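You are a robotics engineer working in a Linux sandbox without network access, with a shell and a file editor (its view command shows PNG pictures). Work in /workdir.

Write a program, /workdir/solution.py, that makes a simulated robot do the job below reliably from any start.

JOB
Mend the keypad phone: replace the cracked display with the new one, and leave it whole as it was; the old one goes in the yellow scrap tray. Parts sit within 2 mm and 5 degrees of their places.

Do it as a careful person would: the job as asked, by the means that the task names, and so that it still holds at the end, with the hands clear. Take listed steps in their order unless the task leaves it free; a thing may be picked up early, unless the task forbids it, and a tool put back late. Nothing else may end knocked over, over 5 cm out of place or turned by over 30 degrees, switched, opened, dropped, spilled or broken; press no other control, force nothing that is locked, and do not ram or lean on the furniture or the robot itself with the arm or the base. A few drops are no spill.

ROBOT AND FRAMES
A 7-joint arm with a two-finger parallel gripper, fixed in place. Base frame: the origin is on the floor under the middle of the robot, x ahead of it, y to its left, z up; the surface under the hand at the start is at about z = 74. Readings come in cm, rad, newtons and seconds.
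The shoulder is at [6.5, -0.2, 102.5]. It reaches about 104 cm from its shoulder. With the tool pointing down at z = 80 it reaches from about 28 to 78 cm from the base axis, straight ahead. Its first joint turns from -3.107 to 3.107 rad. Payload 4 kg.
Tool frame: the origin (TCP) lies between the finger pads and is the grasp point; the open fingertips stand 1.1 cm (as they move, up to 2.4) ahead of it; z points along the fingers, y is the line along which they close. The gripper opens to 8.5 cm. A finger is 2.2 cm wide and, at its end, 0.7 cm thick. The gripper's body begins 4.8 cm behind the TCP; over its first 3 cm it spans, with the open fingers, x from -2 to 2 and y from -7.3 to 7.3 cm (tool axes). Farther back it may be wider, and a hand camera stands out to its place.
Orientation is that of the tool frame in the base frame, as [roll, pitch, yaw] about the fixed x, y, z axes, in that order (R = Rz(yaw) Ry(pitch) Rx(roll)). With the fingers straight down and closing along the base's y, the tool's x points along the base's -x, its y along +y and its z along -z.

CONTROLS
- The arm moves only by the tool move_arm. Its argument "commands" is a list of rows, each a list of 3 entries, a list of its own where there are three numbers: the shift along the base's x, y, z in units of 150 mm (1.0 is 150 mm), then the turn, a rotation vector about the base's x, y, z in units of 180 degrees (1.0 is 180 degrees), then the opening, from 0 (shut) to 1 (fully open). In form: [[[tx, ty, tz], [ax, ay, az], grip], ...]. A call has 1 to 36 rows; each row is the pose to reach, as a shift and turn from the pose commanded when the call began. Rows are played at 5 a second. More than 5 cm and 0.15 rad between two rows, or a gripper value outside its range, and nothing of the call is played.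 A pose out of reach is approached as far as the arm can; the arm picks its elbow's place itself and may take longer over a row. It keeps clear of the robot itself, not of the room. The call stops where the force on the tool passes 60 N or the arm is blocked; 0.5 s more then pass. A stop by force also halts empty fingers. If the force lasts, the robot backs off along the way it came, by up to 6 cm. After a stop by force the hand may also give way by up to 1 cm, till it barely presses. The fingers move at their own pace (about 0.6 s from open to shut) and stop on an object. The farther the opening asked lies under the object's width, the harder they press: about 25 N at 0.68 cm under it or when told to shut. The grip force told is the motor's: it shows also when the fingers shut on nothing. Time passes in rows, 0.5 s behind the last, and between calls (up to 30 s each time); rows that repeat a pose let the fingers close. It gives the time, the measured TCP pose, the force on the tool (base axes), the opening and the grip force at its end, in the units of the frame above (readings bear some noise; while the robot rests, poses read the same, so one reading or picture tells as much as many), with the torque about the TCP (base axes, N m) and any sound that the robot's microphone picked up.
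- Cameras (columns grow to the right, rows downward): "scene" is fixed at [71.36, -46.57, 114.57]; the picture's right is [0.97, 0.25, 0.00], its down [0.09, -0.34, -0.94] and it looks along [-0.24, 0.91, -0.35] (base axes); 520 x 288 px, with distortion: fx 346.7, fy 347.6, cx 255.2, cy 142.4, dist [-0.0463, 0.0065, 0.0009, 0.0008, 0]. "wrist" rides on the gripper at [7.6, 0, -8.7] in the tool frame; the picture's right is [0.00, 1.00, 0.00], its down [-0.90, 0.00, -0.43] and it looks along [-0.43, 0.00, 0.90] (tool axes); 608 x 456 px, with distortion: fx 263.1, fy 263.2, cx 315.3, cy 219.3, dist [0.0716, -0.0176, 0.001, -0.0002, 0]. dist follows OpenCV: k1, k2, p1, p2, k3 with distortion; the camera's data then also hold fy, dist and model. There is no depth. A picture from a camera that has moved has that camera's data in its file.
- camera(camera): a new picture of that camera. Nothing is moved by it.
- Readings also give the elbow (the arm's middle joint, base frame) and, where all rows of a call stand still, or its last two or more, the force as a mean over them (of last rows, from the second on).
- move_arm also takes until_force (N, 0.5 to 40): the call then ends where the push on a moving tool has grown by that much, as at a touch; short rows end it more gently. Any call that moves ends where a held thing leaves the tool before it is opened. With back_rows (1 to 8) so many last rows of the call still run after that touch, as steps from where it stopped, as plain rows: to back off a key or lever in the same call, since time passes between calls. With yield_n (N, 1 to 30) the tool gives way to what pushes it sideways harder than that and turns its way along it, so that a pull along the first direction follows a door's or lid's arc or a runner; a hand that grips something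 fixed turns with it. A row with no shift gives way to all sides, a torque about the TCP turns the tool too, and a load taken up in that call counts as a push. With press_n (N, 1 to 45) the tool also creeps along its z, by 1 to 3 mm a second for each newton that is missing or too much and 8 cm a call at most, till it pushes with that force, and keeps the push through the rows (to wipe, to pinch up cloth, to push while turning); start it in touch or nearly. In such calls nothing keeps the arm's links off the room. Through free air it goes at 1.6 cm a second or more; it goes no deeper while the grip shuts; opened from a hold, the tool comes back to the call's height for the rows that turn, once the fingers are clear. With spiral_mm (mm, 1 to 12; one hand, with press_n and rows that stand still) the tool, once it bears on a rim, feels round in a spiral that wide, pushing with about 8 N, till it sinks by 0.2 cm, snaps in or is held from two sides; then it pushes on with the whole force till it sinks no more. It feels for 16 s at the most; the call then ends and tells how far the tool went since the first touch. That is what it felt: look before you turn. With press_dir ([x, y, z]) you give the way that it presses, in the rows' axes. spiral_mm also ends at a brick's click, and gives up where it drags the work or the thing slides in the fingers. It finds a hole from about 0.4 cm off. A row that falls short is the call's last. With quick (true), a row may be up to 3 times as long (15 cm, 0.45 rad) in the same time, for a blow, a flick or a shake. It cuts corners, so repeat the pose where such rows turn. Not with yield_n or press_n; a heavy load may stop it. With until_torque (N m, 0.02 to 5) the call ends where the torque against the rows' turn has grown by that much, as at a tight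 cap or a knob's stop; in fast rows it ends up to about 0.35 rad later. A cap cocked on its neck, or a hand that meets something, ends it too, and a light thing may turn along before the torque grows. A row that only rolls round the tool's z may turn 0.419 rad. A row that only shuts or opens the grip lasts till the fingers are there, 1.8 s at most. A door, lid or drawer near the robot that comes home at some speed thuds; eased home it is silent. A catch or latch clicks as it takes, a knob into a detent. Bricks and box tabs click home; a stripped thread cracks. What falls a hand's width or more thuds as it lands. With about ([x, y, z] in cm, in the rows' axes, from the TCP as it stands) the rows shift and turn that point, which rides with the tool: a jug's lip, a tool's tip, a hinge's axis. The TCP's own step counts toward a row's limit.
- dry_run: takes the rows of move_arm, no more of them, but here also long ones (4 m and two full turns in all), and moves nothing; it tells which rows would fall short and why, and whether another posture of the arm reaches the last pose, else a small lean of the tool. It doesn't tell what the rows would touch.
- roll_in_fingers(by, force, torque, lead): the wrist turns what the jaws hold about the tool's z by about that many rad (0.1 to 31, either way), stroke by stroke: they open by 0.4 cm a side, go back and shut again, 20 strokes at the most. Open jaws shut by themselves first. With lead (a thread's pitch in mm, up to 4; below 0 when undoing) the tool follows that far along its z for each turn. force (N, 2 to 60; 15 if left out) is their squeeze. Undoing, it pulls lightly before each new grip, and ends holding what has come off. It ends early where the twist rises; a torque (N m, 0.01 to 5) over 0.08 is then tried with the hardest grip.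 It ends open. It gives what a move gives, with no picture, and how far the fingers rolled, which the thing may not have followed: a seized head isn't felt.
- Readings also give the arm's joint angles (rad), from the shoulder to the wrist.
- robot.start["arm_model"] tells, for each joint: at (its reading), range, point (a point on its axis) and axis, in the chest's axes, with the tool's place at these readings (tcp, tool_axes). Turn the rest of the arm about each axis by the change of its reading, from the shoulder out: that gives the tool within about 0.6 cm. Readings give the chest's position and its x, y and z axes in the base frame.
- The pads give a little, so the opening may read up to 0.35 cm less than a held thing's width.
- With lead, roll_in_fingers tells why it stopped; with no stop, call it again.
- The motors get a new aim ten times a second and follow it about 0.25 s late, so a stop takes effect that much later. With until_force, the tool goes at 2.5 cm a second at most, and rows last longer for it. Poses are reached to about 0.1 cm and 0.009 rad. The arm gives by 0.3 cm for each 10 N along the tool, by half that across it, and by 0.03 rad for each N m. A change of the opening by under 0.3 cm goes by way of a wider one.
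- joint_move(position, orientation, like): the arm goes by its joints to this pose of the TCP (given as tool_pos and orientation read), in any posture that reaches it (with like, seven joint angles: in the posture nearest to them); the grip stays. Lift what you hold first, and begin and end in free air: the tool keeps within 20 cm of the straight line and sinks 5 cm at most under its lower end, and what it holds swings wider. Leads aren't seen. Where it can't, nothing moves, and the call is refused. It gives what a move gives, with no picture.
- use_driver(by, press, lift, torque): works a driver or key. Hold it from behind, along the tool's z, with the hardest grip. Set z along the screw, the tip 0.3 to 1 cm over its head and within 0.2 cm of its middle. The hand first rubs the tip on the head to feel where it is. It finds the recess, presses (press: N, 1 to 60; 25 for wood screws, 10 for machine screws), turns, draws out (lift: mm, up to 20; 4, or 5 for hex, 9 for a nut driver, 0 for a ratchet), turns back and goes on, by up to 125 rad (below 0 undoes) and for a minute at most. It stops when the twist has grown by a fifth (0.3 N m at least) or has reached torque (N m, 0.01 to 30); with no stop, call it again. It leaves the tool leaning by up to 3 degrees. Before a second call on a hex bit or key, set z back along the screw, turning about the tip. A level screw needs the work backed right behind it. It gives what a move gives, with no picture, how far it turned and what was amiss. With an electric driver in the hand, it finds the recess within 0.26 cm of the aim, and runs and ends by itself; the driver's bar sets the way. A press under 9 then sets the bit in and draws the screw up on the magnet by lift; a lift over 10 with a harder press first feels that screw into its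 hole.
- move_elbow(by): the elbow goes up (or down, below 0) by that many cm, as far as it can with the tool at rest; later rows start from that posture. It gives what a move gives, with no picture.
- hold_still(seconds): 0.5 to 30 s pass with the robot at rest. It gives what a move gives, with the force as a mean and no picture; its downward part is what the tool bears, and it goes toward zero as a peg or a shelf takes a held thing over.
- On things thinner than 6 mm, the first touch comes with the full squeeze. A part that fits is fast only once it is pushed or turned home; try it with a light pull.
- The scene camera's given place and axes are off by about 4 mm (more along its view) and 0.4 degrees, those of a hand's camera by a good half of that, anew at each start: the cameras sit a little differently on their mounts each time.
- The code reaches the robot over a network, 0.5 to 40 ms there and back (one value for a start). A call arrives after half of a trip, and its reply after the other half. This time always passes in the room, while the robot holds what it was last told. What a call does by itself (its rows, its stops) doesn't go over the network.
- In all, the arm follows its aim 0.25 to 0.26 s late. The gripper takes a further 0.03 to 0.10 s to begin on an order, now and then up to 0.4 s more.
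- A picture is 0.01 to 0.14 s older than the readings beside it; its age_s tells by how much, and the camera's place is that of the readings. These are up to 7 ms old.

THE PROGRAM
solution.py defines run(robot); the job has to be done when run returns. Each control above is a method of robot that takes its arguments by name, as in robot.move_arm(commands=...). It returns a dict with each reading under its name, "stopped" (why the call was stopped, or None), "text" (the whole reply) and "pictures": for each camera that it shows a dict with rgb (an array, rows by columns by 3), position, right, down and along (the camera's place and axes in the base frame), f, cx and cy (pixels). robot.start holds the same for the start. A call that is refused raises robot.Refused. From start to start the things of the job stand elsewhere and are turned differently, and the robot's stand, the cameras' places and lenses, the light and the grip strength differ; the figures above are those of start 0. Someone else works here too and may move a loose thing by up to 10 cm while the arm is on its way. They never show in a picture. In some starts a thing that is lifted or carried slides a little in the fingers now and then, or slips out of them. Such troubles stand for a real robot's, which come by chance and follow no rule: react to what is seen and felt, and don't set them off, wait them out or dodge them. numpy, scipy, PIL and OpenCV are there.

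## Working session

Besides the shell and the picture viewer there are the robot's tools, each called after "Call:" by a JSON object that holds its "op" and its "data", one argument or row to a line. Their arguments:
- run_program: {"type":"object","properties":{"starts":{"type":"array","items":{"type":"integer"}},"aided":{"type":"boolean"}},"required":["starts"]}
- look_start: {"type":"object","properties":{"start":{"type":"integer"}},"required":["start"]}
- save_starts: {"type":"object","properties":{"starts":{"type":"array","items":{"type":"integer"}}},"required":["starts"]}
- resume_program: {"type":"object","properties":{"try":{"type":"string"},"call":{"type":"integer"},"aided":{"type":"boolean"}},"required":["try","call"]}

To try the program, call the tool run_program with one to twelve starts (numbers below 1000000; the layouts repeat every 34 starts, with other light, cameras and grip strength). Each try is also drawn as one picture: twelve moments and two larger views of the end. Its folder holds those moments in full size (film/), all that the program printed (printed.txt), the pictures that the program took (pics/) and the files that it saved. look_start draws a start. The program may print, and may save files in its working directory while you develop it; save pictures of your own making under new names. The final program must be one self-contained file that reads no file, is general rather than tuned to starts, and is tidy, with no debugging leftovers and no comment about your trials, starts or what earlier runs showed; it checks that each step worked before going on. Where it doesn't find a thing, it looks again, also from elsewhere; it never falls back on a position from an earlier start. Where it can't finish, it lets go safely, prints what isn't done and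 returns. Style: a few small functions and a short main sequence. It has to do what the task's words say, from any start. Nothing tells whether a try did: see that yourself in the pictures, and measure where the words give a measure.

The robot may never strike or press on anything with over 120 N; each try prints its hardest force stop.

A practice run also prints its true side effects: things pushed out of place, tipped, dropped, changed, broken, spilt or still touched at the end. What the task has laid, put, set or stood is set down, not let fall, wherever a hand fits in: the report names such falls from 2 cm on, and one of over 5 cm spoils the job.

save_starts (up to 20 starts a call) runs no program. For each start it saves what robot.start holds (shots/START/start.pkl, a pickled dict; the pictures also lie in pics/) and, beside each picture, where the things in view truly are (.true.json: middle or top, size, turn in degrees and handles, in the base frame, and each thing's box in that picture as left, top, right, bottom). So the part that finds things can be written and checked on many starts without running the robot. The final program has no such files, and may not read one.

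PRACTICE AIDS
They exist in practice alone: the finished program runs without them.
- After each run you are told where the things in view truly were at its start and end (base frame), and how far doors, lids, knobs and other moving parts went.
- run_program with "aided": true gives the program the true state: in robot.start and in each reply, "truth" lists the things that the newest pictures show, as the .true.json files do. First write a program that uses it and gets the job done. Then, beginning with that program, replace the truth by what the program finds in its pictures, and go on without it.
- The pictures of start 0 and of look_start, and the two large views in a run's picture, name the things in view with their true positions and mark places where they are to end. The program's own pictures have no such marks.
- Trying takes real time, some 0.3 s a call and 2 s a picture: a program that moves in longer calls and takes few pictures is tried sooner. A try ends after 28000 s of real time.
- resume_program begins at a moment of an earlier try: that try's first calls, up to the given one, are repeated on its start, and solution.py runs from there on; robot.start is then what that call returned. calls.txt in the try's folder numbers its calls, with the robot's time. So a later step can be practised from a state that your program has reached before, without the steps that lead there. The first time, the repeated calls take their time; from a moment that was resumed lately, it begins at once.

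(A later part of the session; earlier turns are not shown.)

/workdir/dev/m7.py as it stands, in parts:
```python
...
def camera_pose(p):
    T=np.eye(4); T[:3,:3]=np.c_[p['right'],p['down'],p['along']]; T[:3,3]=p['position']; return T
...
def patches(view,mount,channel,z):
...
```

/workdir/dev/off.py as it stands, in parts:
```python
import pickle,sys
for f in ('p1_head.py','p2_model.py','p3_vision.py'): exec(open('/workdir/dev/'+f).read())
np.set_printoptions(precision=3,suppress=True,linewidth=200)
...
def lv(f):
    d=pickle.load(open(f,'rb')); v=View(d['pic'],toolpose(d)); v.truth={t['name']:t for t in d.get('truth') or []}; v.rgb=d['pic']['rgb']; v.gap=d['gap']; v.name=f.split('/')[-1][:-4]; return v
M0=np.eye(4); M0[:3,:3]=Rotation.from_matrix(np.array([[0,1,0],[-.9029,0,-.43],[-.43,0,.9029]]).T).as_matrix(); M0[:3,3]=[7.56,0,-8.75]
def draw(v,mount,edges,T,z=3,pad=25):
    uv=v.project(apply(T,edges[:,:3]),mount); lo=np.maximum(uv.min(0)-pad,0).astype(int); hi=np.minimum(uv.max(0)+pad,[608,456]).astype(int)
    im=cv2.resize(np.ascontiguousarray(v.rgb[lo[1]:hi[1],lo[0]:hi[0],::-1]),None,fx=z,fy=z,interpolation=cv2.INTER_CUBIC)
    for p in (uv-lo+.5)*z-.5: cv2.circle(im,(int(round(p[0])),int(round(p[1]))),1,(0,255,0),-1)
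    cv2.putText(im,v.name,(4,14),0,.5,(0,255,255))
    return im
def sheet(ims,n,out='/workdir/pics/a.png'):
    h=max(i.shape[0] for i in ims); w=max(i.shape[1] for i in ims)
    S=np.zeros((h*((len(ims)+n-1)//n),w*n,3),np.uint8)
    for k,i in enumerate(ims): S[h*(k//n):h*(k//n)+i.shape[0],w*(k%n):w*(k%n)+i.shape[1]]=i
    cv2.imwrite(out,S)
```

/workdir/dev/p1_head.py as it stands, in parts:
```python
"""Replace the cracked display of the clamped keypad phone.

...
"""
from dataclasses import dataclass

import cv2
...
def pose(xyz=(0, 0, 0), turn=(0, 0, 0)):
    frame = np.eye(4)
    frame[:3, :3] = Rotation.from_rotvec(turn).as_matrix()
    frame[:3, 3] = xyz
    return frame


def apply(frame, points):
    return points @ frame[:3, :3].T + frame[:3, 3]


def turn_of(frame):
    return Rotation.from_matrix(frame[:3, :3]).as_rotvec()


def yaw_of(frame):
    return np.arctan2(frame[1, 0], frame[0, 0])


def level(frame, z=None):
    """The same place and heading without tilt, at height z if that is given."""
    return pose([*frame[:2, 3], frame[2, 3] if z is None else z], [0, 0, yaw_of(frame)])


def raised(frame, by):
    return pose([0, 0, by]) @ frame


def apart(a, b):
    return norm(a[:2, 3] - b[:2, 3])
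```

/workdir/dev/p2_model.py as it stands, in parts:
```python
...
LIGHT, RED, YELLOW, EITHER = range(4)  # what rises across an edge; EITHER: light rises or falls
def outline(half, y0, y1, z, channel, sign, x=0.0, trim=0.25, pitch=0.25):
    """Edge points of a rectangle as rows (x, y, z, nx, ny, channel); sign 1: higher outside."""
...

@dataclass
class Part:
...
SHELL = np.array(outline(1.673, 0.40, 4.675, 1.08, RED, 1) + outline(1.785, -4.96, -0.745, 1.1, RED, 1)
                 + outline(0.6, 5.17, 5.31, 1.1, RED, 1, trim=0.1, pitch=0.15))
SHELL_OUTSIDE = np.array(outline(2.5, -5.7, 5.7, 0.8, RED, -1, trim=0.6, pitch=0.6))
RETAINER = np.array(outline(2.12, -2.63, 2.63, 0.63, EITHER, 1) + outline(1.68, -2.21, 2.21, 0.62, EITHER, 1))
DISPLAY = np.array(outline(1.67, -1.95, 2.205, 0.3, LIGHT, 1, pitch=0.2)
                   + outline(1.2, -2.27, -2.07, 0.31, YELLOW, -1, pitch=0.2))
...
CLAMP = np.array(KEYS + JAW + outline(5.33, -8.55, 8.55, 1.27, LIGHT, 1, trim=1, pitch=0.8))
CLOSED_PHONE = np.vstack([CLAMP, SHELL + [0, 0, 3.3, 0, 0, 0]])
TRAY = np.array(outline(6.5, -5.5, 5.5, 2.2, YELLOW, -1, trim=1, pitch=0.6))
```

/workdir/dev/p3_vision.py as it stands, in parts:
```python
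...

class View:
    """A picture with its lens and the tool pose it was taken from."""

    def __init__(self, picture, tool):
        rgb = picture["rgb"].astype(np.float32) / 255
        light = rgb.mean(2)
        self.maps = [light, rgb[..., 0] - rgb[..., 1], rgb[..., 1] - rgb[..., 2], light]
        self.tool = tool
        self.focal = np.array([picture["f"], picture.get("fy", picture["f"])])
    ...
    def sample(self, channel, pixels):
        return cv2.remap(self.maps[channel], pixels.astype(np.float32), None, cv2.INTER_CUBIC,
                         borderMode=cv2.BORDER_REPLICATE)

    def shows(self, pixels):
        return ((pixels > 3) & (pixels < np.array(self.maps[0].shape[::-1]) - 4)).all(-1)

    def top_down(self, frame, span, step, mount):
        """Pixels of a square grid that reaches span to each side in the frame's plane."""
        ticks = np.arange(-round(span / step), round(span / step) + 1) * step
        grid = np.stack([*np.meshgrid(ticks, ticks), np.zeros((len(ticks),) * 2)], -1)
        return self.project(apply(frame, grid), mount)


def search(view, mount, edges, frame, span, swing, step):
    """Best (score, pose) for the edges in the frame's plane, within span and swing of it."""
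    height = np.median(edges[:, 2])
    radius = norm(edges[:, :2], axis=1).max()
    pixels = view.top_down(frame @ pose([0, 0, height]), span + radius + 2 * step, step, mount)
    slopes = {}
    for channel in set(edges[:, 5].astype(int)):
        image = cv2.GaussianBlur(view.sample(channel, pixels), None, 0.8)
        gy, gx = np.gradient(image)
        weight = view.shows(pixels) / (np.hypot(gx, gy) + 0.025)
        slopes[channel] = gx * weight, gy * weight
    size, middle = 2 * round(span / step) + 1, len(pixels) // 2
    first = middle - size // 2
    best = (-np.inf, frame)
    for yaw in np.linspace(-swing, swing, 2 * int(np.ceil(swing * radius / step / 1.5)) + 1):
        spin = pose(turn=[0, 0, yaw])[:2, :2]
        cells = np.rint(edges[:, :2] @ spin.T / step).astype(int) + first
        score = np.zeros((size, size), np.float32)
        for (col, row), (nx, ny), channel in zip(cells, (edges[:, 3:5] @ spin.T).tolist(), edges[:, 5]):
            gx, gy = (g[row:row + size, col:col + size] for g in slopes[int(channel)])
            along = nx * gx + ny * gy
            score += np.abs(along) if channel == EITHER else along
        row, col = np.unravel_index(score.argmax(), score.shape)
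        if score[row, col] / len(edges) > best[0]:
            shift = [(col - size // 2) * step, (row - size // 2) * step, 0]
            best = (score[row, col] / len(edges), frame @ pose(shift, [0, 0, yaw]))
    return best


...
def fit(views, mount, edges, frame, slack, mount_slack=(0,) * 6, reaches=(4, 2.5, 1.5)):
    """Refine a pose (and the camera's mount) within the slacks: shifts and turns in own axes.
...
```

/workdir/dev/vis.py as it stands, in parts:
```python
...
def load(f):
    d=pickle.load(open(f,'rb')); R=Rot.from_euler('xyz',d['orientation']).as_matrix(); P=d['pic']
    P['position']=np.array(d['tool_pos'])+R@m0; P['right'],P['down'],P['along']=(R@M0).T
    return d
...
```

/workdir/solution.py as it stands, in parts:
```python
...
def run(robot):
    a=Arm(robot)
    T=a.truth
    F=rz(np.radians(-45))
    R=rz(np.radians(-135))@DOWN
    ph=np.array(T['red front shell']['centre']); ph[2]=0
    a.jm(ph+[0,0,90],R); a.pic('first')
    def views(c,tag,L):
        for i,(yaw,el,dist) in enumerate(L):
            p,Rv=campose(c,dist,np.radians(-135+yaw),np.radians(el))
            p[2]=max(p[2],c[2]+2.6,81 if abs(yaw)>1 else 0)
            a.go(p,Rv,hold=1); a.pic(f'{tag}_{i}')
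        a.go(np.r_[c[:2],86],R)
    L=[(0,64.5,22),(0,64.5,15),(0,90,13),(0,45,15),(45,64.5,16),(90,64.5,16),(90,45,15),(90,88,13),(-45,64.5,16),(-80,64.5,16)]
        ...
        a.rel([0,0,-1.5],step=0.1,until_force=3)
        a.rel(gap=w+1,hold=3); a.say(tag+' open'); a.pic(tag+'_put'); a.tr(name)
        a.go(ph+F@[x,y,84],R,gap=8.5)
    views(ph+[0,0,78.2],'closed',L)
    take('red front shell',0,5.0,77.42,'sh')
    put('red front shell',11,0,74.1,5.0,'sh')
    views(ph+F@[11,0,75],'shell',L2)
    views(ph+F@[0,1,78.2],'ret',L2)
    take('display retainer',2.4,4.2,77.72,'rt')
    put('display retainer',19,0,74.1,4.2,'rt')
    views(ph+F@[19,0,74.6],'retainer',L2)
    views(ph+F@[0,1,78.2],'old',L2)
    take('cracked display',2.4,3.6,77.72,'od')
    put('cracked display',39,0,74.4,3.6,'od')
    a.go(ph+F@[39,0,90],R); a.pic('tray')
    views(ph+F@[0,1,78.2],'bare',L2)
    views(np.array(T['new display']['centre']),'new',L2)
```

View /workdir/pics/a.png

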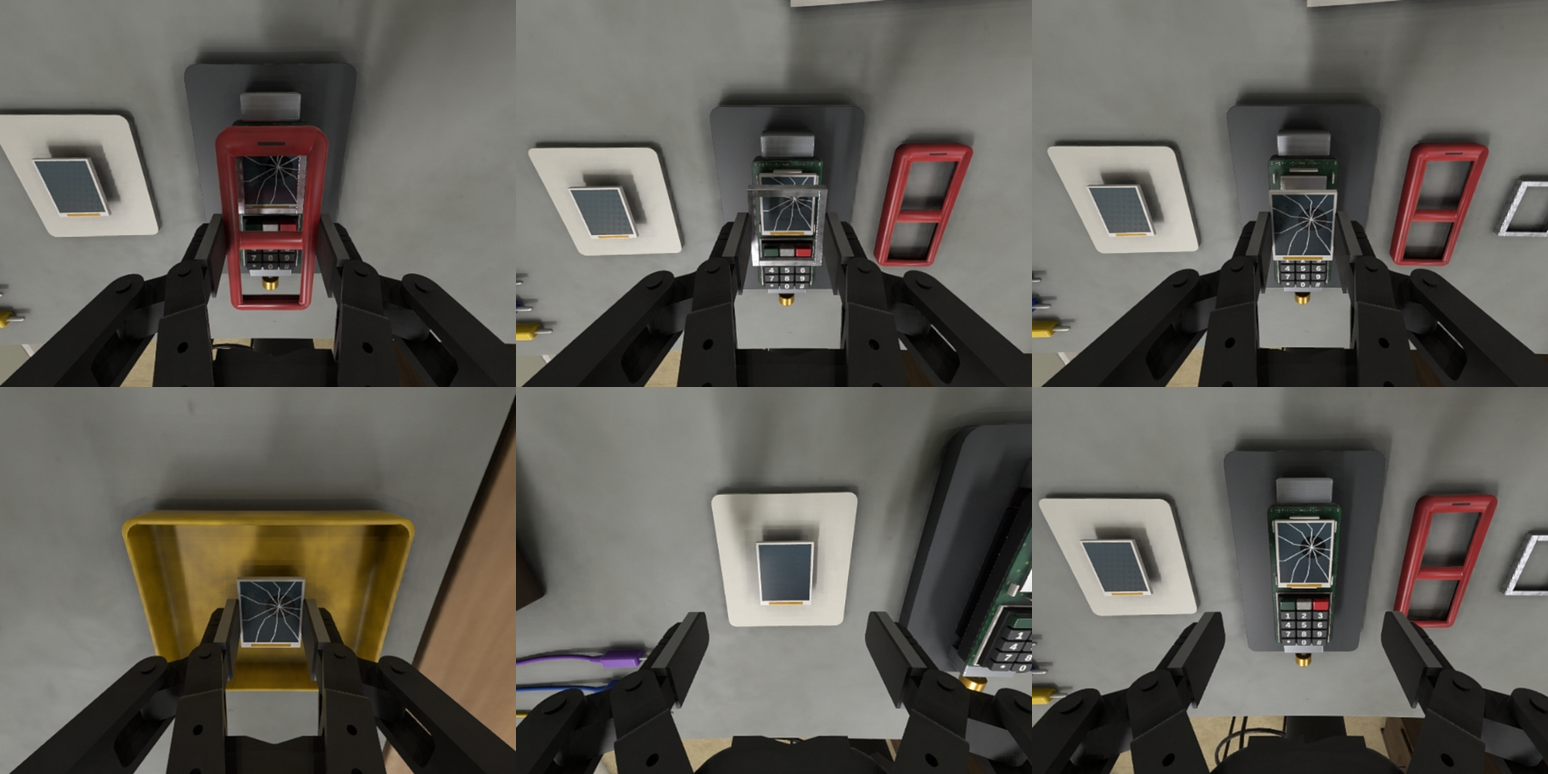

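```bash
cd /workdir/dev; cat > m8.py <<'E'
from off import *
D='../runs/009_start14/'; c=np.load('corr14.npy'); M=M0@pose(c[:3],c[3:])
PH=pose([40.305,45.962,74],[0,0,-np.pi/4])
def dv(A,B): X=inv(A)@B; return np.r_[X[:3,3],np.degrees(turn_of(X))]
for n in ('sh_grip','sh_up','rt_grip','rt_up','od_grip','od_up'):
    v=lv(D+n+'.pkl'); P,_,q=fit([v],M,CLAMP,PH@pose([.05,.05,0]),[1,1,0,0,0,.1]); print(n,round(q,2),dv(PH,P))
v=lv(D+'tray.pkl'); 
for n in ('tray','od_over'):
    v=lv(D+n+'.pkl'); sc,F=search(v,M,TRAY,PH@pose([35,3,0]),12,np.pi/2,.4); print(n,sc,dv(PH,F)); P,_,q=fit([v],M,TRAY,F,[1,1,0,0,0,.1],reaches=(12,6,3)); print(q,dv(PH,P))
ims=[]
for n in ('closed_2','closed_1'):
    v=lv(D+n+'.pkl'); px=v.top_down(PH@pose([0,4.5,4.41]),2.5,.01,M)
    im=cv2.remap(v.rgb[...,::-1].copy(),px.astype(np.float32),None,cv2.INTER_CUBIC); r=v.sample(RED,px)
    print(r[250:350:3,250].round(2)); print(r[322,150:350:5].round(2)); ims.append(im[::-1].copy())
ims.append(draw(lv(D+'od_over.pkl'),M,TRAY,P,z=1))
sheet(ims,3)
E
python m8.py
```

```text
sh_grip 0.76 [-0.006 -0.097  0.     0.     0.    -0.1  ]
sh_up 0.47 [-0.037 -0.001  0.     0.     0.    -0.068]
rt_grip 0.65 [-0.021 -0.114  0.     0.     0.    -0.119]
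rt_up 0.61 [-0.031 -0.073  0.     0.     0.    -0.157]
od_grip 0.64 [-0.016 -0.146  0.     0.     0.    -0.123]
od_up 0.52 [-0.012 -0.064  0.     0.     0.    -0.122]
tray 0.73233944 [39.   0.2  0.   0.   0.   0. ]
0.5 [39.072  0.12   0.     0.     0.    -0.107]
od_over 0.5280361 [39.  -0.2  0.   0.   0.   0. ]
0.44285714285714284 [39.192 -0.     0.     0.     0.    -0.045]
[-0.03 -0.01 -0.    0.03  0.07  0.13  0.21  0.28  0.35  0.39  0.41  0.41  0.41  0.41  0.4   0.4   0.4   0.39  0.39  0.38  0.37  0.33  0.29  0.22  0.16  0.11  0.1   0.13  0.19  0.26  0.32  0.35  0.37
  0.37]
[0.38 0.38 0.38 0.38 0.38 0.37 0.36 0.32 0.27 0.21 0.17 0.16 0.16 0.16 0.15 0.15 0.15 0.16 0.16 0.15 0.16 0.16 0.16 0.16 0.16 0.17 0.16 0.16 0.15 0.15 0.16 0.19 0.25 0.33 0.37 0.38 0.38 0.38 0.38
 0.38]
[-0.04 -0.04 -0.04 -0.03 -0.01  0.04  0.12  0.19  0.27  0.32  0.35  0.36  0.36  0.36  0.35  0.34  0.33  0.33  0.32  0.31  0.29  0.26  0.21  0.15  0.09  0.06  0.07  0.1   0.16  0.22  0.25  0.28  0.28
  0.29]
[0.27 0.27 0.27 0.27 0.28 0.28 0.27 0.23 0.17 0.12 0.1  0.09 0.09 0.09 0.09 0.09 0.09 0.09 0.09 0.09 0.09 0.09 0.09 0.09 0.09 0.09 0.09 0.09 0.09 0.1  0.11 0.14 0.2  0.27 0.3  0.3  0.3  0.29 0.29
 0.29]
```

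View /workdir/pics/a.png

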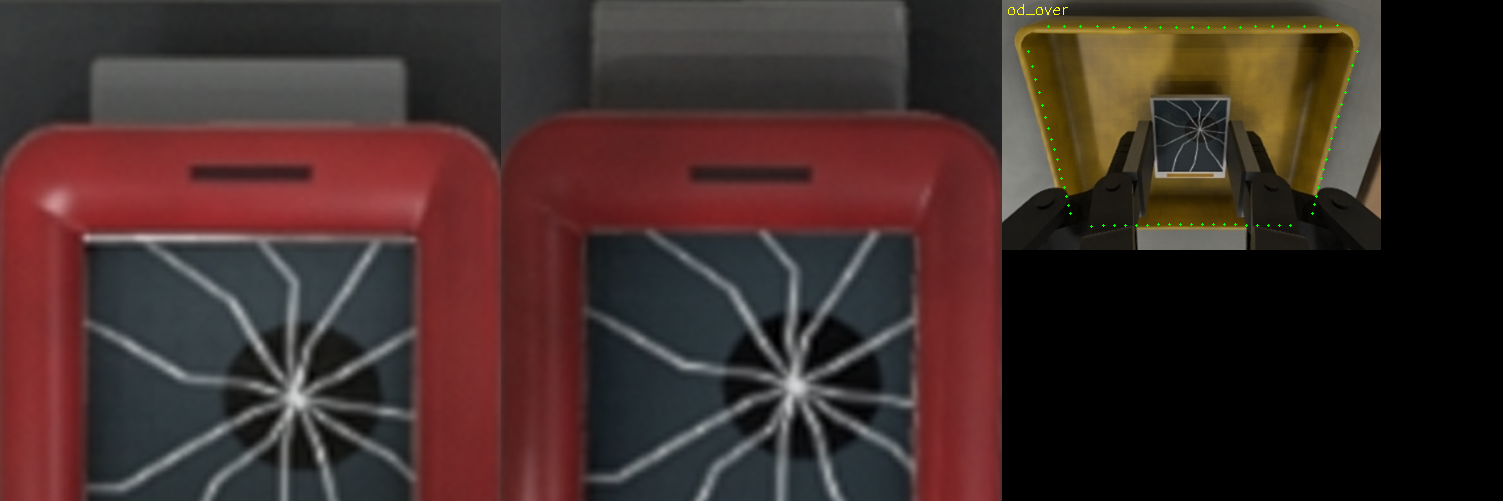

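```bash
cd /workdir/dev; python - <<'E'
import re
s=open('p1_head.py').read()
s=s.replace('from dataclasses import dataclass\n','import re\nfrom dataclasses import dataclass\n')
s=s.replace('''def level(frame''','''def tilt_of(frame):
    return np.arccos(min(frame[2, 2], 1))


def level(frame''')
open('p1_head.py','w').write(s)
s=open('p2_model.py').read()
a=s.index('@dataclass'); b=s.index('SHELL = ')
s=s[:a]+'''@dataclass(eq=False)
class Thing:
    name: str
    edges: np.ndarray
    width: float  # along its x; parts are gripped across it
    height: float
    seat: tuple = None  # a part's place in the phone's frame
    tips: float = 0.0  # height of the gripping fingertips over its underside
    play: float = 0.3  # how far it may slide in the fingers and still be fitted
    rails: float = 0.0  # finger gap at which the tips press its clips home; 0: it has no clips
    at: np.ndarray = None  # where it was last seen


'''+s[b:]
s=s.replace('outline(0.6, 5.17, 5.31, 1.1','outline(0.61, 5.17, 5.35, 1.11').replace('trim=0.1, pitch=0.15','trim=0.1, pitch=0.12')
s=s.replace('SHELL_OUTSIDE = np.array(outline(2.5, -5.7, 5.7, 0.8, RED, -1, trim=0.6, pitch=0.6))\n','')
s=s.replace('outline(6.5, -5.5, 5.5, 2.2','outline(6.85, -5.8, 5.8, 2.25')
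open('p2_model.py','w').write(s)
s=open('p3_vision.py').read()
s=s.replace('''class View:''','''def camera_pose(picture):
    frame = pose(picture["position"])
    frame[:3, :3] = np.c_[picture["right"], picture["down"], picture["along"]]
    return frame


class View:''')
s=s.replace('''def search(view, mount, edges, frame, span, swing, step):
    """Best (score, pose) for the edges in the frame's plane, within span and swing of it."""
''','''def patches(view, mount, channel, z):
    """Middles of the strongly coloured patches at height z around the robot, the largest first."""
    span, step = 85, 0.5
    pixels = view.top_down(pose([0, 0, z]), span, step, mount)
    mask = (view.sample(channel, pixels) > 0.8 * view.sample(LIGHT, pixels) + 0.03) & view.shows(pixels)
    mask = cv2.morphologyEx(mask.astype(np.uint8), cv2.MORPH_CLOSE, np.ones((5, 5)))
    _, _, stats, middles = cv2.connectedComponentsWithStats(mask)
    areas = stats[1:, cv2.CC_STAT_AREA] * step ** 2
    spots = [middles[1 + k] * step - span for k in np.argsort(-areas) if areas[k] > 12]
    return [spot for spot in spots if 20 < norm(spot) < 90]


def search(view, mount, edges, frame, span, swing, step, skip=()):
    """Best (score, pose) for the edges in the frame's plane, within span and swing of it, away from skip."""
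''')
s=s.replace('''    best = (-np.inf, frame)
''','''    best = (-np.inf, frame)
    barred = np.zeros((size, size), np.float32)
    for other in skip:
        cell = np.rint((inv(frame) @ other)[:2, 3] / step).astype(int) + size // 2
        cv2.circle(barred, cell.tolist(), round(2 / step), -len(edges), -1)
''').replace("score = np.zeros((size, size), np.float32)","score = barred.copy()")
open('p3_vision.py','w').write(s)
E
cat > p4_hand.py <<'E'
# ---------------------------------------------------------------- the hand

OPEN = 8.5
GRIP = pose(turn=np.array([1, 1, 0]) * np.pi / np.sqrt(2))  # the tool's axes in a gripped part's frame
GIVE = np.array([0.015, 0.015, 0.03])  # how far the arm gives per newton
SHOULDER, WRIST, REACH = np.array([6.3, 0, 102.5]), np.array([0, 0, -31]), 71.5


class Mishap(Exception):
    """A step went wrong and may be tried again."""


class Stuck(Exception):
    """The job cannot go on."""


def fingertip(gap):
    """How far the fingertips stand ahead of the TCP."""
    return np.interp(gap, [0, 2, 3.65, 4.22, 5.05, 6, 7.04, 8.52], [2.38, 2.43, 2.3, 2.23, 2.09, 1.9, 1.64, 1.09])


def least_lean(tools):
    """The smallest lean at which the wrist reaches all the poses that tools(lean) gives."""
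    def stretch(lean):
        return max(REACH, *(norm(apply(tool, WRIST) - SHOULDER) for tool in tools(lean)))
    return min(sorted(np.arange(-30, 46) * 0.02, key=abs), key=stretch)


def finger_pose(gap, tips, depth, lean):
    """Tool pose in a part's frame with the fingers' lowest corner at height tips, leaning along y.

    What of the pads lies within depth over that corner is centred on the part.
    """
    slant = abs(lean) + 1e-6
    aside = np.sign(lean) * max(0, 1.1 * np.cos(slant) - depth / np.tan(slant) / 2)
    return pose([0, aside, tips + 1.1 * np.sin(slant)], [lean, 0, 0]) @ GRIP @ pose([0, 0, -fingertip(gap)])


class Hand:
    """The gripper with its camera, force sensor and microphone."""

    def __init__(self, robot):
        self.robot = robot
        self.opening = OPEN
        self.zero = np.zeros(3)
        self.click = None  # the last sound of a clip: "snap" or "pop"
        self.read(robot.start)
        self.mount = inv(self.tool) @ camera_pose(robot.start["pictures"]["wrist"])

    def read(self, reply):
        self.tool = pose(reply["tool_pos"], Rotation.from_euler("xyz", reply["orientation"]).as_rotvec())
        self.gap = reply["finger_gap"]
        self.force = np.array(reply.get("mean force", reply["contact_force"])) - self.zero
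        self.stopped = reply["stopped"]
        for heard in re.findall(r"heard:.*", reply["text"]):
            self.click = ([self.click] + re.findall("snap|pop", heard))[-1]
        log_reply(self, reply)  #D

    def shift(self, by=(0, 0, 0), turn=(0, 0, 0), gap=None, step=3.0, hold=0, **options):
        """Move straight by a shift and turn, then stand still for some rows."""
        self.opening = self.opening if gap is None else gap
        count = int(np.clip(np.ceil(max(norm(by) / step, norm(turn) / 0.12)), 1, 36 - hold))
        shares = np.minimum(np.arange(1, count + hold + 1) / count, 1)
        rows = [[(s * np.array(by) / 15).tolist(), (s * np.array(turn) / np.pi).tolist(), self.opening / OPEN]
                for s in shares]
        self.read(self.robot.move_arm(commands=rows, **options))

    def miss(self, goal):
        return goal[:3, 3] - self.tool[:3, 3], turn_of(goal @ inv(self.tool))

    def go(self, goal, **options):
        self.shift(*self.miss(goal), **options)
        if self.stopped:
            raise Mishap(f"the hand was {self.stopped}")

    def settle(self, goal):
        """Correct until the tool stands at the goal as closely as the arm can; zero the force there."""
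        for _ in range(6):
            self.go(goal, hold=3)
            by, turn = self.miss(goal)
            if abs(by).max() < 0.06 and norm(turn) < 0.007:
                break
        self.zero, self.force = self.zero + self.force, np.zeros(3)

    def travel(self, goal, floor, gap=None):
        """Go to the goal; the way across stays above the height floor."""
        floor = max(floor, min(self.tool[2, 3], goal[2, 3]))
        if self.tool[2, 3] < floor - 0.1:
            self.go(raised(self.tool, floor - self.tool[2, 3]), step=1.5)
        self.go(raised(goal, max(0, floor - goal[2, 3])), gap=gap)
        if goal[2, 3] < floor - 0.1:
            self.go(goal, step=1.0)

    def relax(self, push=0.0):
        """Give way until only a downward push is left."""
        for _ in range(5):
            load = self.force - [0, 0, push]
            if abs(load).max() < 1.5:
                break
            self.shift(0.8 * GIVE * load, hold=3)

    def lower(self, goal, push):
        """Step down along the goal's line, following what guides the hand, until it pushes that hard."""
        while self.force[2] < push:
            by, turn = self.miss(goal)
            if by[2] > 0.6 or self.stopped:
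                raise Mishap("nothing took the hand's push")
            if norm(self.force) > 1.2:
                by, turn = GIVE * self.force, np.zeros(3)
            self.shift([*by[:2], -0.1], 0.5 * turn, hold=2)
        return self.tool[2, 3] - goal[2, 3]

    def look(self):
        view = View(self.robot.camera(camera="wrist")["pictures"]["wrist"], self.tool)
        log_view(self, view)  #D
        return view

    def viewpoint(self, frame, distance):
        """A tool pose within reach from which the camera looks at the frame's origin."""
        def tool(lean):
            camera = pose(turn=[lean, 0, 0]) @ GRIP @ self.mount
            camera[:3, 3] = -distance * camera[:3, 2]
            return frame @ camera @ inv(self.mount)
        return tool(least_lean(lambda lean: [tool(lean)]))

    def face(self, goal):
        """Rise, and take an elbow-up posture with a free wrist, high on the way to the goal."""
        self.go(raised(self.tool, max(0, 110 - self.tool[2, 3])), gap=OPEN)
        x, y = goal[:2, 3] - SHOULDER[:2]
        heading = np.arctan2(y, x)
        tool = pose(turn=[0, 0, heading - np.pi / 2]) @ GRIP
        self.read(self.robot.joint_move(
            position=[SHOULDER[0] + 45 * np.cos(heading), 45 * np.sin(heading), 110.0],
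            orientation=Rotation.from_matrix(tool[:3, :3]).as_euler("xyz").tolist(),
            like=[heading, 0.6, 0, 1.5, 0, 1.1, 0]))


E
cat > p5_job.py <<'E'
# ---------------------------------------------------------------- the job

NEAR, FAR = 17, 27  # distances of the camera's looks
LEVELS = (0.2, 1.3, 2.6, 3.9)  # heights over the bench at which a part is searched for
CARRY = 4.9  # height over the bench at which a carried part clears the keys
TRIES = 6


class Job:
    def __init__(self, robot):
        self.hand = Hand(robot)
        self.bench = pose([0, 0, 74])  # the bench top, turned like the phone once that is found
        self.phone = Thing("phone", CLAMP, 10.7, 4.5)
        self.tray = Thing("scrap tray", TRAY, 13.7, 2.4)
        self.shell = Thing("front shell", SHELL, 5.05, 1.12, (0, 0, 3.3), 0.12, play=0.8, rails=3.7)
        self.retainer = Thing("retainer", RETAINER, 4.2, 0.66, (0, 2.4, 3.59), 0.12, rails=3.3)
        self.old = Thing("cracked display", DISPLAY, 3.6, 0.33, (0, 2.4, 3.82), -0.1)
        self.new = Thing("new display", DISPLAY, 3.6, 0.33, (0, 2.4, 3.82), -0.1)
        self.things = [self.phone, self.tray, self.shell, self.retainer, self.old, self.new]
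        log_job(self)  #D

    @property
    def top(self):
        return self.bench[2, 3]

    def seat(self, part):
        return self.phone.at @ pose(part.seat)

    def look_at(self, frame, distance, aside=0.0, swing=0.0):
        spot = pose(frame[:3, 3], [0, 0, yaw_of(self.bench) + swing]) @ pose([aside, 0, 0])
        self.hand.travel(self.hand.viewpoint(spot, distance), self.top + 8, OPEN)
        return self.hand.look()

    def find_phone(self):
        hand = self.hand
        picture = hand.robot.camera(camera="scene")["pictures"]["scene"]
        scene = View(picture, camera_pose(picture))
        self.tray.at = pose([*patches(scene, np.eye(4), YELLOW, self.top + 1.2)[0], self.top])
        for x, y in patches(scene, np.eye(4), RED, self.top + 4):
            self.bench = pose([0, 0, self.top], [0, 0, np.arctan2(y, x - SHOULDER[0]) - np.pi / 2])
            spot = pose([x, y, self.top + 4])
            hand.face(spot)
            view = self.look_at(spot, FAR)
            score, at = search(view, hand.mount, CLOSED_PHONE, level(spot, self.top), 12, np.pi, 0.15)
            log("phone score", score, phone=at)  #D
            if score > 0.3:
                self.phone.at = at
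                self.bench = pose([0, 0, self.top], [0, 0, yaw_of(at)])
                return
        raise Stuck("the phone was not found")

    def calibrate(self):
        hand, phone = self.hand, self.phone
        middle = raised(phone.at, 4.2)
        views = [self.look_at(middle, distance, swing=swing)
                 for distance, swing in ((22, -1.3), (16, -0.7), (15, 0), (16, 0.7), (16, 1.4), (21, 0))]
        slacks = [1, 1, 0, 0, 0, 0.1], [0.4, 0.4, 0.4, 0.01, 0.01, 0.01]
        at, mount, share = fit(views, hand.mount, SHELL + [0, 0, 3.3, 0, 0, 0], phone.at, *slacks, (12, 6, 3))
        at, mount, share = fit(views, mount, CLOSED_PHONE, at, *slacks, (2, 1.5))
        log("calibration", share, (inv(hand.mount) @ mount)[:3, 3], phone=at)  #D
        if share < 0.6:
            raise Stuck("the phone does not look as it should")
        phone.at, hand.mount = at, mount
        rise = self.press(self.shell, 3)
        log("rise", rise)  #D
        self.bench = raised(self.bench, rise)
        phone.at, hand.mount, _ = fit(views, mount @ pose(inv(views[2].tool @ mount)[:3, 2] * rise),
                                      CLOSED_PHONE, raised(at, rise), *slacks, (2, 1.5))
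        log("calibration", share, phone=phone.at)  #D
        for part in (self.shell, self.retainer, self.old):
            part.at = self.seat(part)
        side = np.sign((inv(phone.at) @ self.tray.at)[0, 3])
        self.tray.at = level(pose(self.tray.at[:3, 3], [0, 0, yaw_of(self.bench)]), self.top)
        self.new.at = phone.at @ pose([-15 * side, 0, 1])

    def sight(self, thing, spot, distance):
        """Look at a spot from two sides; the thing's pose if it shows there."""
        views = [self.look_at(spot, distance, aside) for aside in (-3.5, 3.5)]
        mount, loose = self.hand.mount, thing.seat is not None
        twins = [t.at for t in self.things if t is not thing and t.edges is thing.edges]

        def guesses():
            yield thing.at
            step = 0.4 if thing is self.tray else 0.15
            frames = [level(pose(spot[:3, 3]) @ level(thing.at - np.pad(thing.at[:3, 3:], ((0, 1), (3, 0)))), self.top + z) for z in (LEVELS if loose else [0])]
            swing = np.pi / 2 if thing in (self.retainer, self.tray) else np.pi
            found = [search(views[0], mount, thing.edges, f, 0.6 * distance, swing, step, twins) for f in frames]
            yield from (at for _, at in sorted(found, key=lambda hit: -hit[0]))

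        slack = [1, 1, 1, 0.2, 0.2, 0.2] if loose else [1, 1, 0, 0, 0, 0.1]
        for guess in guesses():
            at, _, share = fit(views, mount, thing.edges, guess, slack, reaches=(8, 4, 2) if thing is self.tray else (4, 2.5, 1.5))
            log("sight", thing.name, distance, share, **{thing.name: at})  #D
            if share > (0.35 if thing is self.tray else 0.6) and -0.4 < at[2, 3] - self.top < 5.5:
                return at if tilt_of(at) > 0.06 else level(at)

    def locate(self, thing):
        """Look for a thing where it was last seen, then around there."""
        last = pose(thing.at[:3, 3], turn_of(self.bench))
        sweep = [(0, 0), (-12, -4), (12, -4), (0, -12), (-24, -4), (24, -4)]
        looks = [(last, NEAR)] if thing is not self.tray else []
        for spot, distance in looks + [(last @ pose([x, y, 0]), FAR) for x, y in sweep]:
            at = self.sight(thing, spot, distance)
            if at is not None and thing is not self.tray and (distance == FAR or apart(at, spot) > 3):
                thing.at = at
                at = self.sight(thing, at, NEAR)
            if at is not None:
                thing.at = at
                return
        raise Stuck(f"the {thing.name} was not found")

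    def held_pose(self, part, expected):
        """The part's pose in the tool frame, from a new picture."""
        hand = self.hand
        view = hand.look()
        slides = [pose([0, y, z], [tilt, 0, 0]) for tilt in (0, -0.15, 0.15) for z in (0, -0.4) for y in (0, -0.4, 0.4)]
        for slide in slides:
            at, _, share = fit([view], hand.mount, part.edges, hand.tool @ expected @ slide, [1, 1, 1, 0.2, 0.02, 0.03])
            log("held", part.name, share, np.r_[inv(hand.tool @ expected)[:3] @ at[:, 3], np.degrees(turn_of(inv(hand.tool @ expected) @ at))], **{part.name: at})  #D
            if share > 0.7:
                return inv(hand.tool) @ at
        raise Mishap(f"the {part.name} is not in the fingers")

    def pick(self, part, goal):
        """Grip the part so that it can be brought to the goal, and lift it; its pose in the tool frame."""
        hand = self.hand
        at = part.at
        if abs(at[2, 3] - self.top) < 0.25 and tilt_of(at) < 0.01:
            at = level(at, self.top)
        elif apart(at, self.seat(part)) < 0.2 and abs(at[2, 3] - self.seat(part)[2, 3]) < 0.25:
            at = level(at, self.seat(part)[2, 3])
        tips = part.tips if at[2, 3] > self.top + 0.7 else max(part.tips, 0.05)

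        def grip(lean):
            return finger_pose(part.width, tips, part.height - tips, lean)
        lean = least_lean(lambda lean: [raised(f @ grip(lean), z) for f in (at, goal) for z in (0, 4)])
        tool = at @ grip(lean)
        log("pick", part.name, "lean", lean)  #D
        hand.travel(raised(tool, part.height + 1.2), self.top + 8, part.width + 1)
        hand.settle(raised(tool, part.height + 0.3))
        seen, _, share = fit([hand.look()], hand.mount, part.edges, at, [1, 1, 0, 0, 0, 0.1])
        log("relook", share, **{part.name: seen})  #D
        if share < 0.4 or apart(seen, at) > 0.4:
            raise Mishap(f"the {part.name} has moved")
        hand.go(tool, step=0.15, until_force=4)
        hand.go(tool, hold=2)
        hand.shift(gap=0, hold=5)
        if abs(hand.gap - part.width) > 0.3:
            raise Mishap(f"the fingers missed the {part.name}")
        hand.relax()
        log("gripped", hand.gap, hand.force)  #D
        held = inv(hand.tool) @ at
        self.holding = part, held
        hand.go(raised(hand.tool, 1.2), step=0.2)
        return held

    def carry(self, part, held, goal):
        """Bring the held part to just over the goal."""
        hand = self.hand
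        tool = goal @ inv(held)
        clear = self.top + CARRY - goal[2, 3]
        hand.travel(raised(tool, max(min(clear, 3), 1.0)), tool[2, 3] + clear)

    def place(self, part, held, goal, push):
        hand = self.hand
        tool = goal @ inv(held)
        hand.go(raised(tool, 1.3), step=0.5)
        hand.settle(raised(tool, 1.0 if part is self.shell else 0.6))
        high = hand.lower(tool, push)
        log("lowered", high, hand.force, hand.click)  #D
        hand.relax(1.5)
        self.let_go()

    def let_go(self):
        hand = self.hand
        if self.holding:
            part, held = self.holding
            part.at = level(hand.tool @ held)
            self.holding = None
        hand.shift(gap=min(OPEN, hand.gap + 1), hold=3)
        hand.shift([0, 0, 2], step=0.7)

    def press(self, part, push):
        """Press on the rails of a part in the phone; how much too high they stand."""
        hand = self.hand
        at = self.seat(part) @ pose([0, 0.3 if part is self.shell else 0, 0])

        def tool(lean):
            return at @ finger_pose(part.rails, part.height, 0, lean)
        goal = tool(least_lean(lambda lean: [tool(lean)]))
        hand.travel(raised(goal, 1.5), self.top + 8, part.rails)
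        hand.settle(raised(goal, 0.8))
        high = hand.lower(goal, push)
        log("pressed", high, hand.force, hand.click)  #D
        hand.shift([0, 0, 2], step=0.7)
        return high

    def free_spot(self, part):
        side = np.sign((inv(self.phone.at) @ self.tray.at)[0, 3])
        for x in np.arange(10, 35, 0.5):
            spot = self.phone.at @ pose([side * x, -2, 0])
            if all(apart(spot, t.at) > (t.width + part.width) / 2 + 3 for t in self.things if t is not part):
                return spot
        raise Stuck("there is no free room on the bench")

    def move(self, part, where):
        hand = self.hand
        self.holding = None
        for attempt in range(TRIES):
            try:
                self.locate(part)
                if where == "phone":
                    self.locate(self.phone)
                    goal = self.seat(part)
                    off = inv(goal) @ part.at
                    log("OFF", part.name, off[:3, 3], np.degrees(turn_of(off)))  #D
                    if norm(off[:2, 3]) < 0.15 and abs(off[2, 3]) < 0.25 and norm(turn_of(off)) < 0.05:
                        return
                elif where == "tray":
                    self.locate(self.tray)
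                    goal = raised(self.tray.at, 0.4)
                    if apart(goal, part.at) < 3:
                        return
                else:
                    goal = self.free_spot(part)
                    if apart(part.at, self.phone.at) > 9:
                        return
                planned = self.pick(part, goal)
                self.carry(part, planned, goal)
                held = self.held_pose(part, planned)
                self.place(part, held, goal, 8 if where == "phone" and part.rails else 2.5)
                if where == "phone" and part.rails:
                    self.press(part, 12)
            except Mishap as mishap:
                log("MISHAP", mishap)  #D
                self.let_go()
        raise Stuck(f"the {part.name} did not get to the {where}")


def run(robot):
    job = Job(robot)
    try:
        job.find_phone()
        job.calibrate()
        job.move(job.shell, "bench")
        job.move(job.retainer, "bench")
        job.move(job.old, "tray")
        job.move(job.new, "phone")
        job.move(job.retainer, "phone")
        job.move(job.shell, "phone")
    except Stuck as stuck:
        print("Not done:", stuck)
    job.hand.shift([0, 0, 6])
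E
cat > p6_dev.py <<'E'


# ---------------------------------------------------------------- dev logging
import pickle, time
np.set_printoptions(precision=2, suppress=True, linewidth=200)
DEV = dict(truth={}, n=0, pics=0, t=0, job=None, verbose=True)
NAMES = {'front shell': ('red front shell', 0), 'retainer': ('display retainer', 0), 'cracked display': ('cracked display', 0), 'new display': ('new display', 0), 'phone': ('clamped keypad phone', 0), 'scrap tray': ('scrap', 0)}


def _truth(reply):
    for t in reply.get('truth') or []:
        DEV['truth'][t['name']] = t


def log_job(job):
    DEV['job'] = job
    robot = job.hand.robot
    camera = robot.camera

    class Wrap:
        def __getattr__(s, k):
            return getattr(robot, k)

        def camera(s, **kw):
            r = camera(**kw); DEV['n'] += 1; _truth(r); DEV['last'] = r
            return r
    job.hand.robot = Wrap()


def log_reply(hand, reply):
    _truth(reply)
    if reply['time_s'] > 0:
        DEV['n'] += 1
    DEV['t'] = reply['time_s']
    ex = [x[:150] for x in reply['text'].split('\n') if x and not x.startswith(('time_s', 'tool_pos', 'orient', 'contact_f', 'ft_t', 'finger_g', 'gripper_f', 'joint a', 'elbow', 'chest', 'joints allow', 'truth', 'mean'))]
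    job = DEV['job']
    if job and job.phone.at is not None:
        T = inv(job.phone.at) @ hand.tool
        tip = apply(T, np.array([0, 0, fingertip(hand.gap)]))
        with open('moves.txt', 'a') as f:
            print(DEV['n'], reply['time_s'], tip, np.degrees(turn_of(T @ inv(GRIP))).round(1), 'F', (inv(job.phone.at)[:3, :3] @ hand.force).round(1), 'gap', hand.gap, ex or '', file=f)
    if ex:
        print('   #%d' % DEV['n'], ex)


def log_view(hand, view):
    r = DEV['last']
    job = DEV['job']
    pickle.dump(dict(pic=r['pictures']['wrist'], tool=hand.tool, mount=hand.mount, gap=hand.gap, truth=r.get('truth'), phone=job.phone.at), open('v%03d.pkl' % DEV['n'], 'wb'))


def log(*a, **kw):
    out = []
    job = DEV['job']
    for name, at in kw.items():
        if job.phone.at is not None:
            rel = inv(job.phone.at) @ at
            out += ['rel', rel[:3, 3], np.degrees(turn_of(rel)).round(1)]
        t = DEV['truth'].get(NAMES[name][0])
        if t:
            out += ['ERR', job.bench[:3, :3].T @ (at[:3, 3] - np.r_[t['centre'][:2], t['foot_top_z'][0]]), 'yaw %.1f' % (np.degrees(yaw_of(at)) - t['yaw']), 'tilt', t['tilt']]
    print('#%d' % DEV['n'], *['%.2f' % x if isinstance(x, (float, np.floating)) else x for x in a], *out)
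E
cat > build.sh <<'E'
#!/bin/bash
cd /workdir/dev
if [ "$1" = final ]; then cat p1_head.py p2_model.py p3_vision.py p4_hand.py p5_job.py | grep -v '#D$' > ../solution.py
else cat p1_head.py p2_model.py p3_vision.py p4_hand.py p5_job.py p6_dev.py > ../solution.py; fi
python -m py_compile ../solution.py && wc -l ../solution.py
E
chmod +x build.sh; tail -c 50 p1_head.py | od -c | tail -3; tail -c 30 p3_vision.py | od -c | tail -3; ./build.sh; python -c "
from off import *
print(pose(turn=np.array([1, 1, 0]) * np.pi / np.sqrt(2)))"
```

```text
0000040       3   ]       -       b   [   :   2   ,       3   ]   )  \n
0000060  \n  \n
0000062
0000000   /       (   l   e   n   (   e   d   g   e   s   )       *    
0000020   l   e   n   (   v   i   e   w   s   )   )  \n  \n  \n
0000036
693 ../solution.py
[[ 0.  1.  0.  0.]
 [ 1.  0. -0.  0.]
 [-0.  0. -1.  0.]
 [ 0.  0.  0.  1.]]
```

Call:
{"op": "run_program", "data": {
  "starts": [14],
  "aided": true
}}

```text
start 14: the program crashed; ended at 140 s after 125 calls; force stops 0; side effects: none; picture: runs/010_start14/film.png
truly, at the start (base frame, cm): new display middle [30.5, 56.2, 75.5], turned -44.0 degrees; phone keypad middle [38.3, 44.0, 78.1], turned -45.0 degrees; red front shell middle [40.3, 46.0, 77.9], turned -45.0 degrees; cracked display middle [42.0, 47.7, 78.0], turned -45.0 degrees; scrap top [67.9, 18.4, 74.4], turned -45.0 degrees; clamped keypad phone middle [40.2, 45.9, 76.0], turned -45.0 degrees; display rest middle [30.5, 56.2, 74.6], turned -44.0 degrees
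truly, at the end (base frame, cm): new display middle [30.5, 56.2, 75.5], turned -44.0 degrees; phone keypad middle [38.3, 44.0, 78.1], turned -45.0 degrees; display retainer middle [52.2, 31.0, 74.3], turned -45.0 degrees; red front shell middle [46.6, 36.7, 74.6], turned -45.0 degrees; cracked display middle [42.0, 47.7, 78.0], turned -45.0 degrees; scrap top [67.9, 18.4, 74.4], turned -45.0 degrees; yellow scrap tray middle [67.9, 18.4, 75.2], turned -45.0 degrees; repair leaflet middle [72.1, 48.4, 87.3], turned -42.0 degrees; clamped keypad phone middle [40.2, 45.9, 76.0], turned -45.0 degrees
27] rel [-0.23  0.39  0.  ] [0.  0.  0.4] ERR [0.01 0.12 0.  ] yaw -0.3 tilt 0
#30 pressed -0.02 [0.35 0.16 3.93] None
#31 rise -0.02
#31 calibration 0.84 rel [0. 0. 0.] [ 0.  0. -0.] ERR [ 0.01  0.12 -0.02] yaw -0.3 tilt 0
#35 sight front shell 17 0.70 rel [-0.04  0.08  3.47] [ 0.5  2.1 -0. ] ERR [-0.02  0.06  0.15] yaw -0.3 tilt 0
#35 pick front shell lean 0.00
#41 relook 0.83 rel [ 0.02 -0.06  3.3 ] [0. 0. 0.] ERR [ 0.03 -0.08 -0.02] yaw -0.3 tilt 0
#46 gripped 5.06 [ 0.14 -0.69  0.2 ]
   #47 ['heard: pop']
#51 held front shell 0.85 [ 0.05 -0.09  0.09  0.09 -0.17 -0.04] rel [11.1  -2.09  3.13] [ 0.2 -0.2 -0.1] ERR [-0.    0.02  0.1 ] yaw -0.4 tilt 0
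#64 lowered 0.08 [-0.05 -0.19  4.35] pop
#77 sight front shell 17 0.91 rel [11.02 -1.97  0.08] [ 0.8  0.2 -0. ] ERR [-0.01  0.07  0.06] yaw -0.3 tilt 0
#82 sight retainer 17 0.89 rel [-0.04  2.45  3.75] [ 1.  -0.9  0.1] ERR [-0.01  0.03  0.12] yaw -0.2 tilt 0
#82 pick retainer lean 0.00
#86 relook 0.89 rel [0.03 2.34 3.59] [0. 0. 0.] ERR [ 0.05 -0.08 -0.03] yaw -0.3 tilt 0
#89 gripped 4.17 [ 0.18 -0.4   0.49]
   #90 ['heard: pop']
#94 held retainer 0.79 [ 0.04 -0.03 -0.01  3.58  0.13 -0.58] rel [19.02 -2.14  2.96] [ 3.6  0.1 -0.5] ERR [-0.    0.07 -0.06] yaw -0.8 tilt 0
#103 lowered 0.12 [-1.36 -0.71  4.25] pop
#116 sight retainer 17 0.87 rel [19.02 -2.01  0.16] [ 1.7 -0.5  0.5] ERR [0.01 0.06 0.13] yaw 0.2 tilt 0
#121 sight cracked display 17 0.94 rel [0.02 2.44 3.99] [ 1.4  0.9 -0.1] ERR [0.05 0.02 0.17] yaw -0.4 tilt 0
Traceback (most recent call last):
  File "solution.py", line 625, in run
    job.move(job.old, "tray")
    ~~~~~~~~^^^^^^^^^^^^^^^^^
  File "solution.py", line 598, in move
    self.locate(self.tray)
    ~~~~~~~~~~~^^^^^^^^^^^
  File "solution.py", line 481, in locate
    at = self.sight(thing, spot, distance)
  File "solution.py", line 471, in sight
    log("sight", thing.name, distance, share, **{thing.name: at})  #D
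    ~~~^^^^^^^^^^^^^^^^^^^^^^^^^^^^^^^^^^^^^^^^^^^^^^^^^^^^^^^^^^
  File "solution.py", line 692, in log
    out += ['ERR', job.bench[:3, :3].T @ (at[:3, 3] - np.r_[t['centre'][:2], t['foot_top_z'][0]]), 'yaw %.1f' % (np.degrees(yaw_of(at)) - t['yaw']), 'tilt', t['tilt']]
                                                            ~^^^^^^^^^^
KeyError: 'centre'
```

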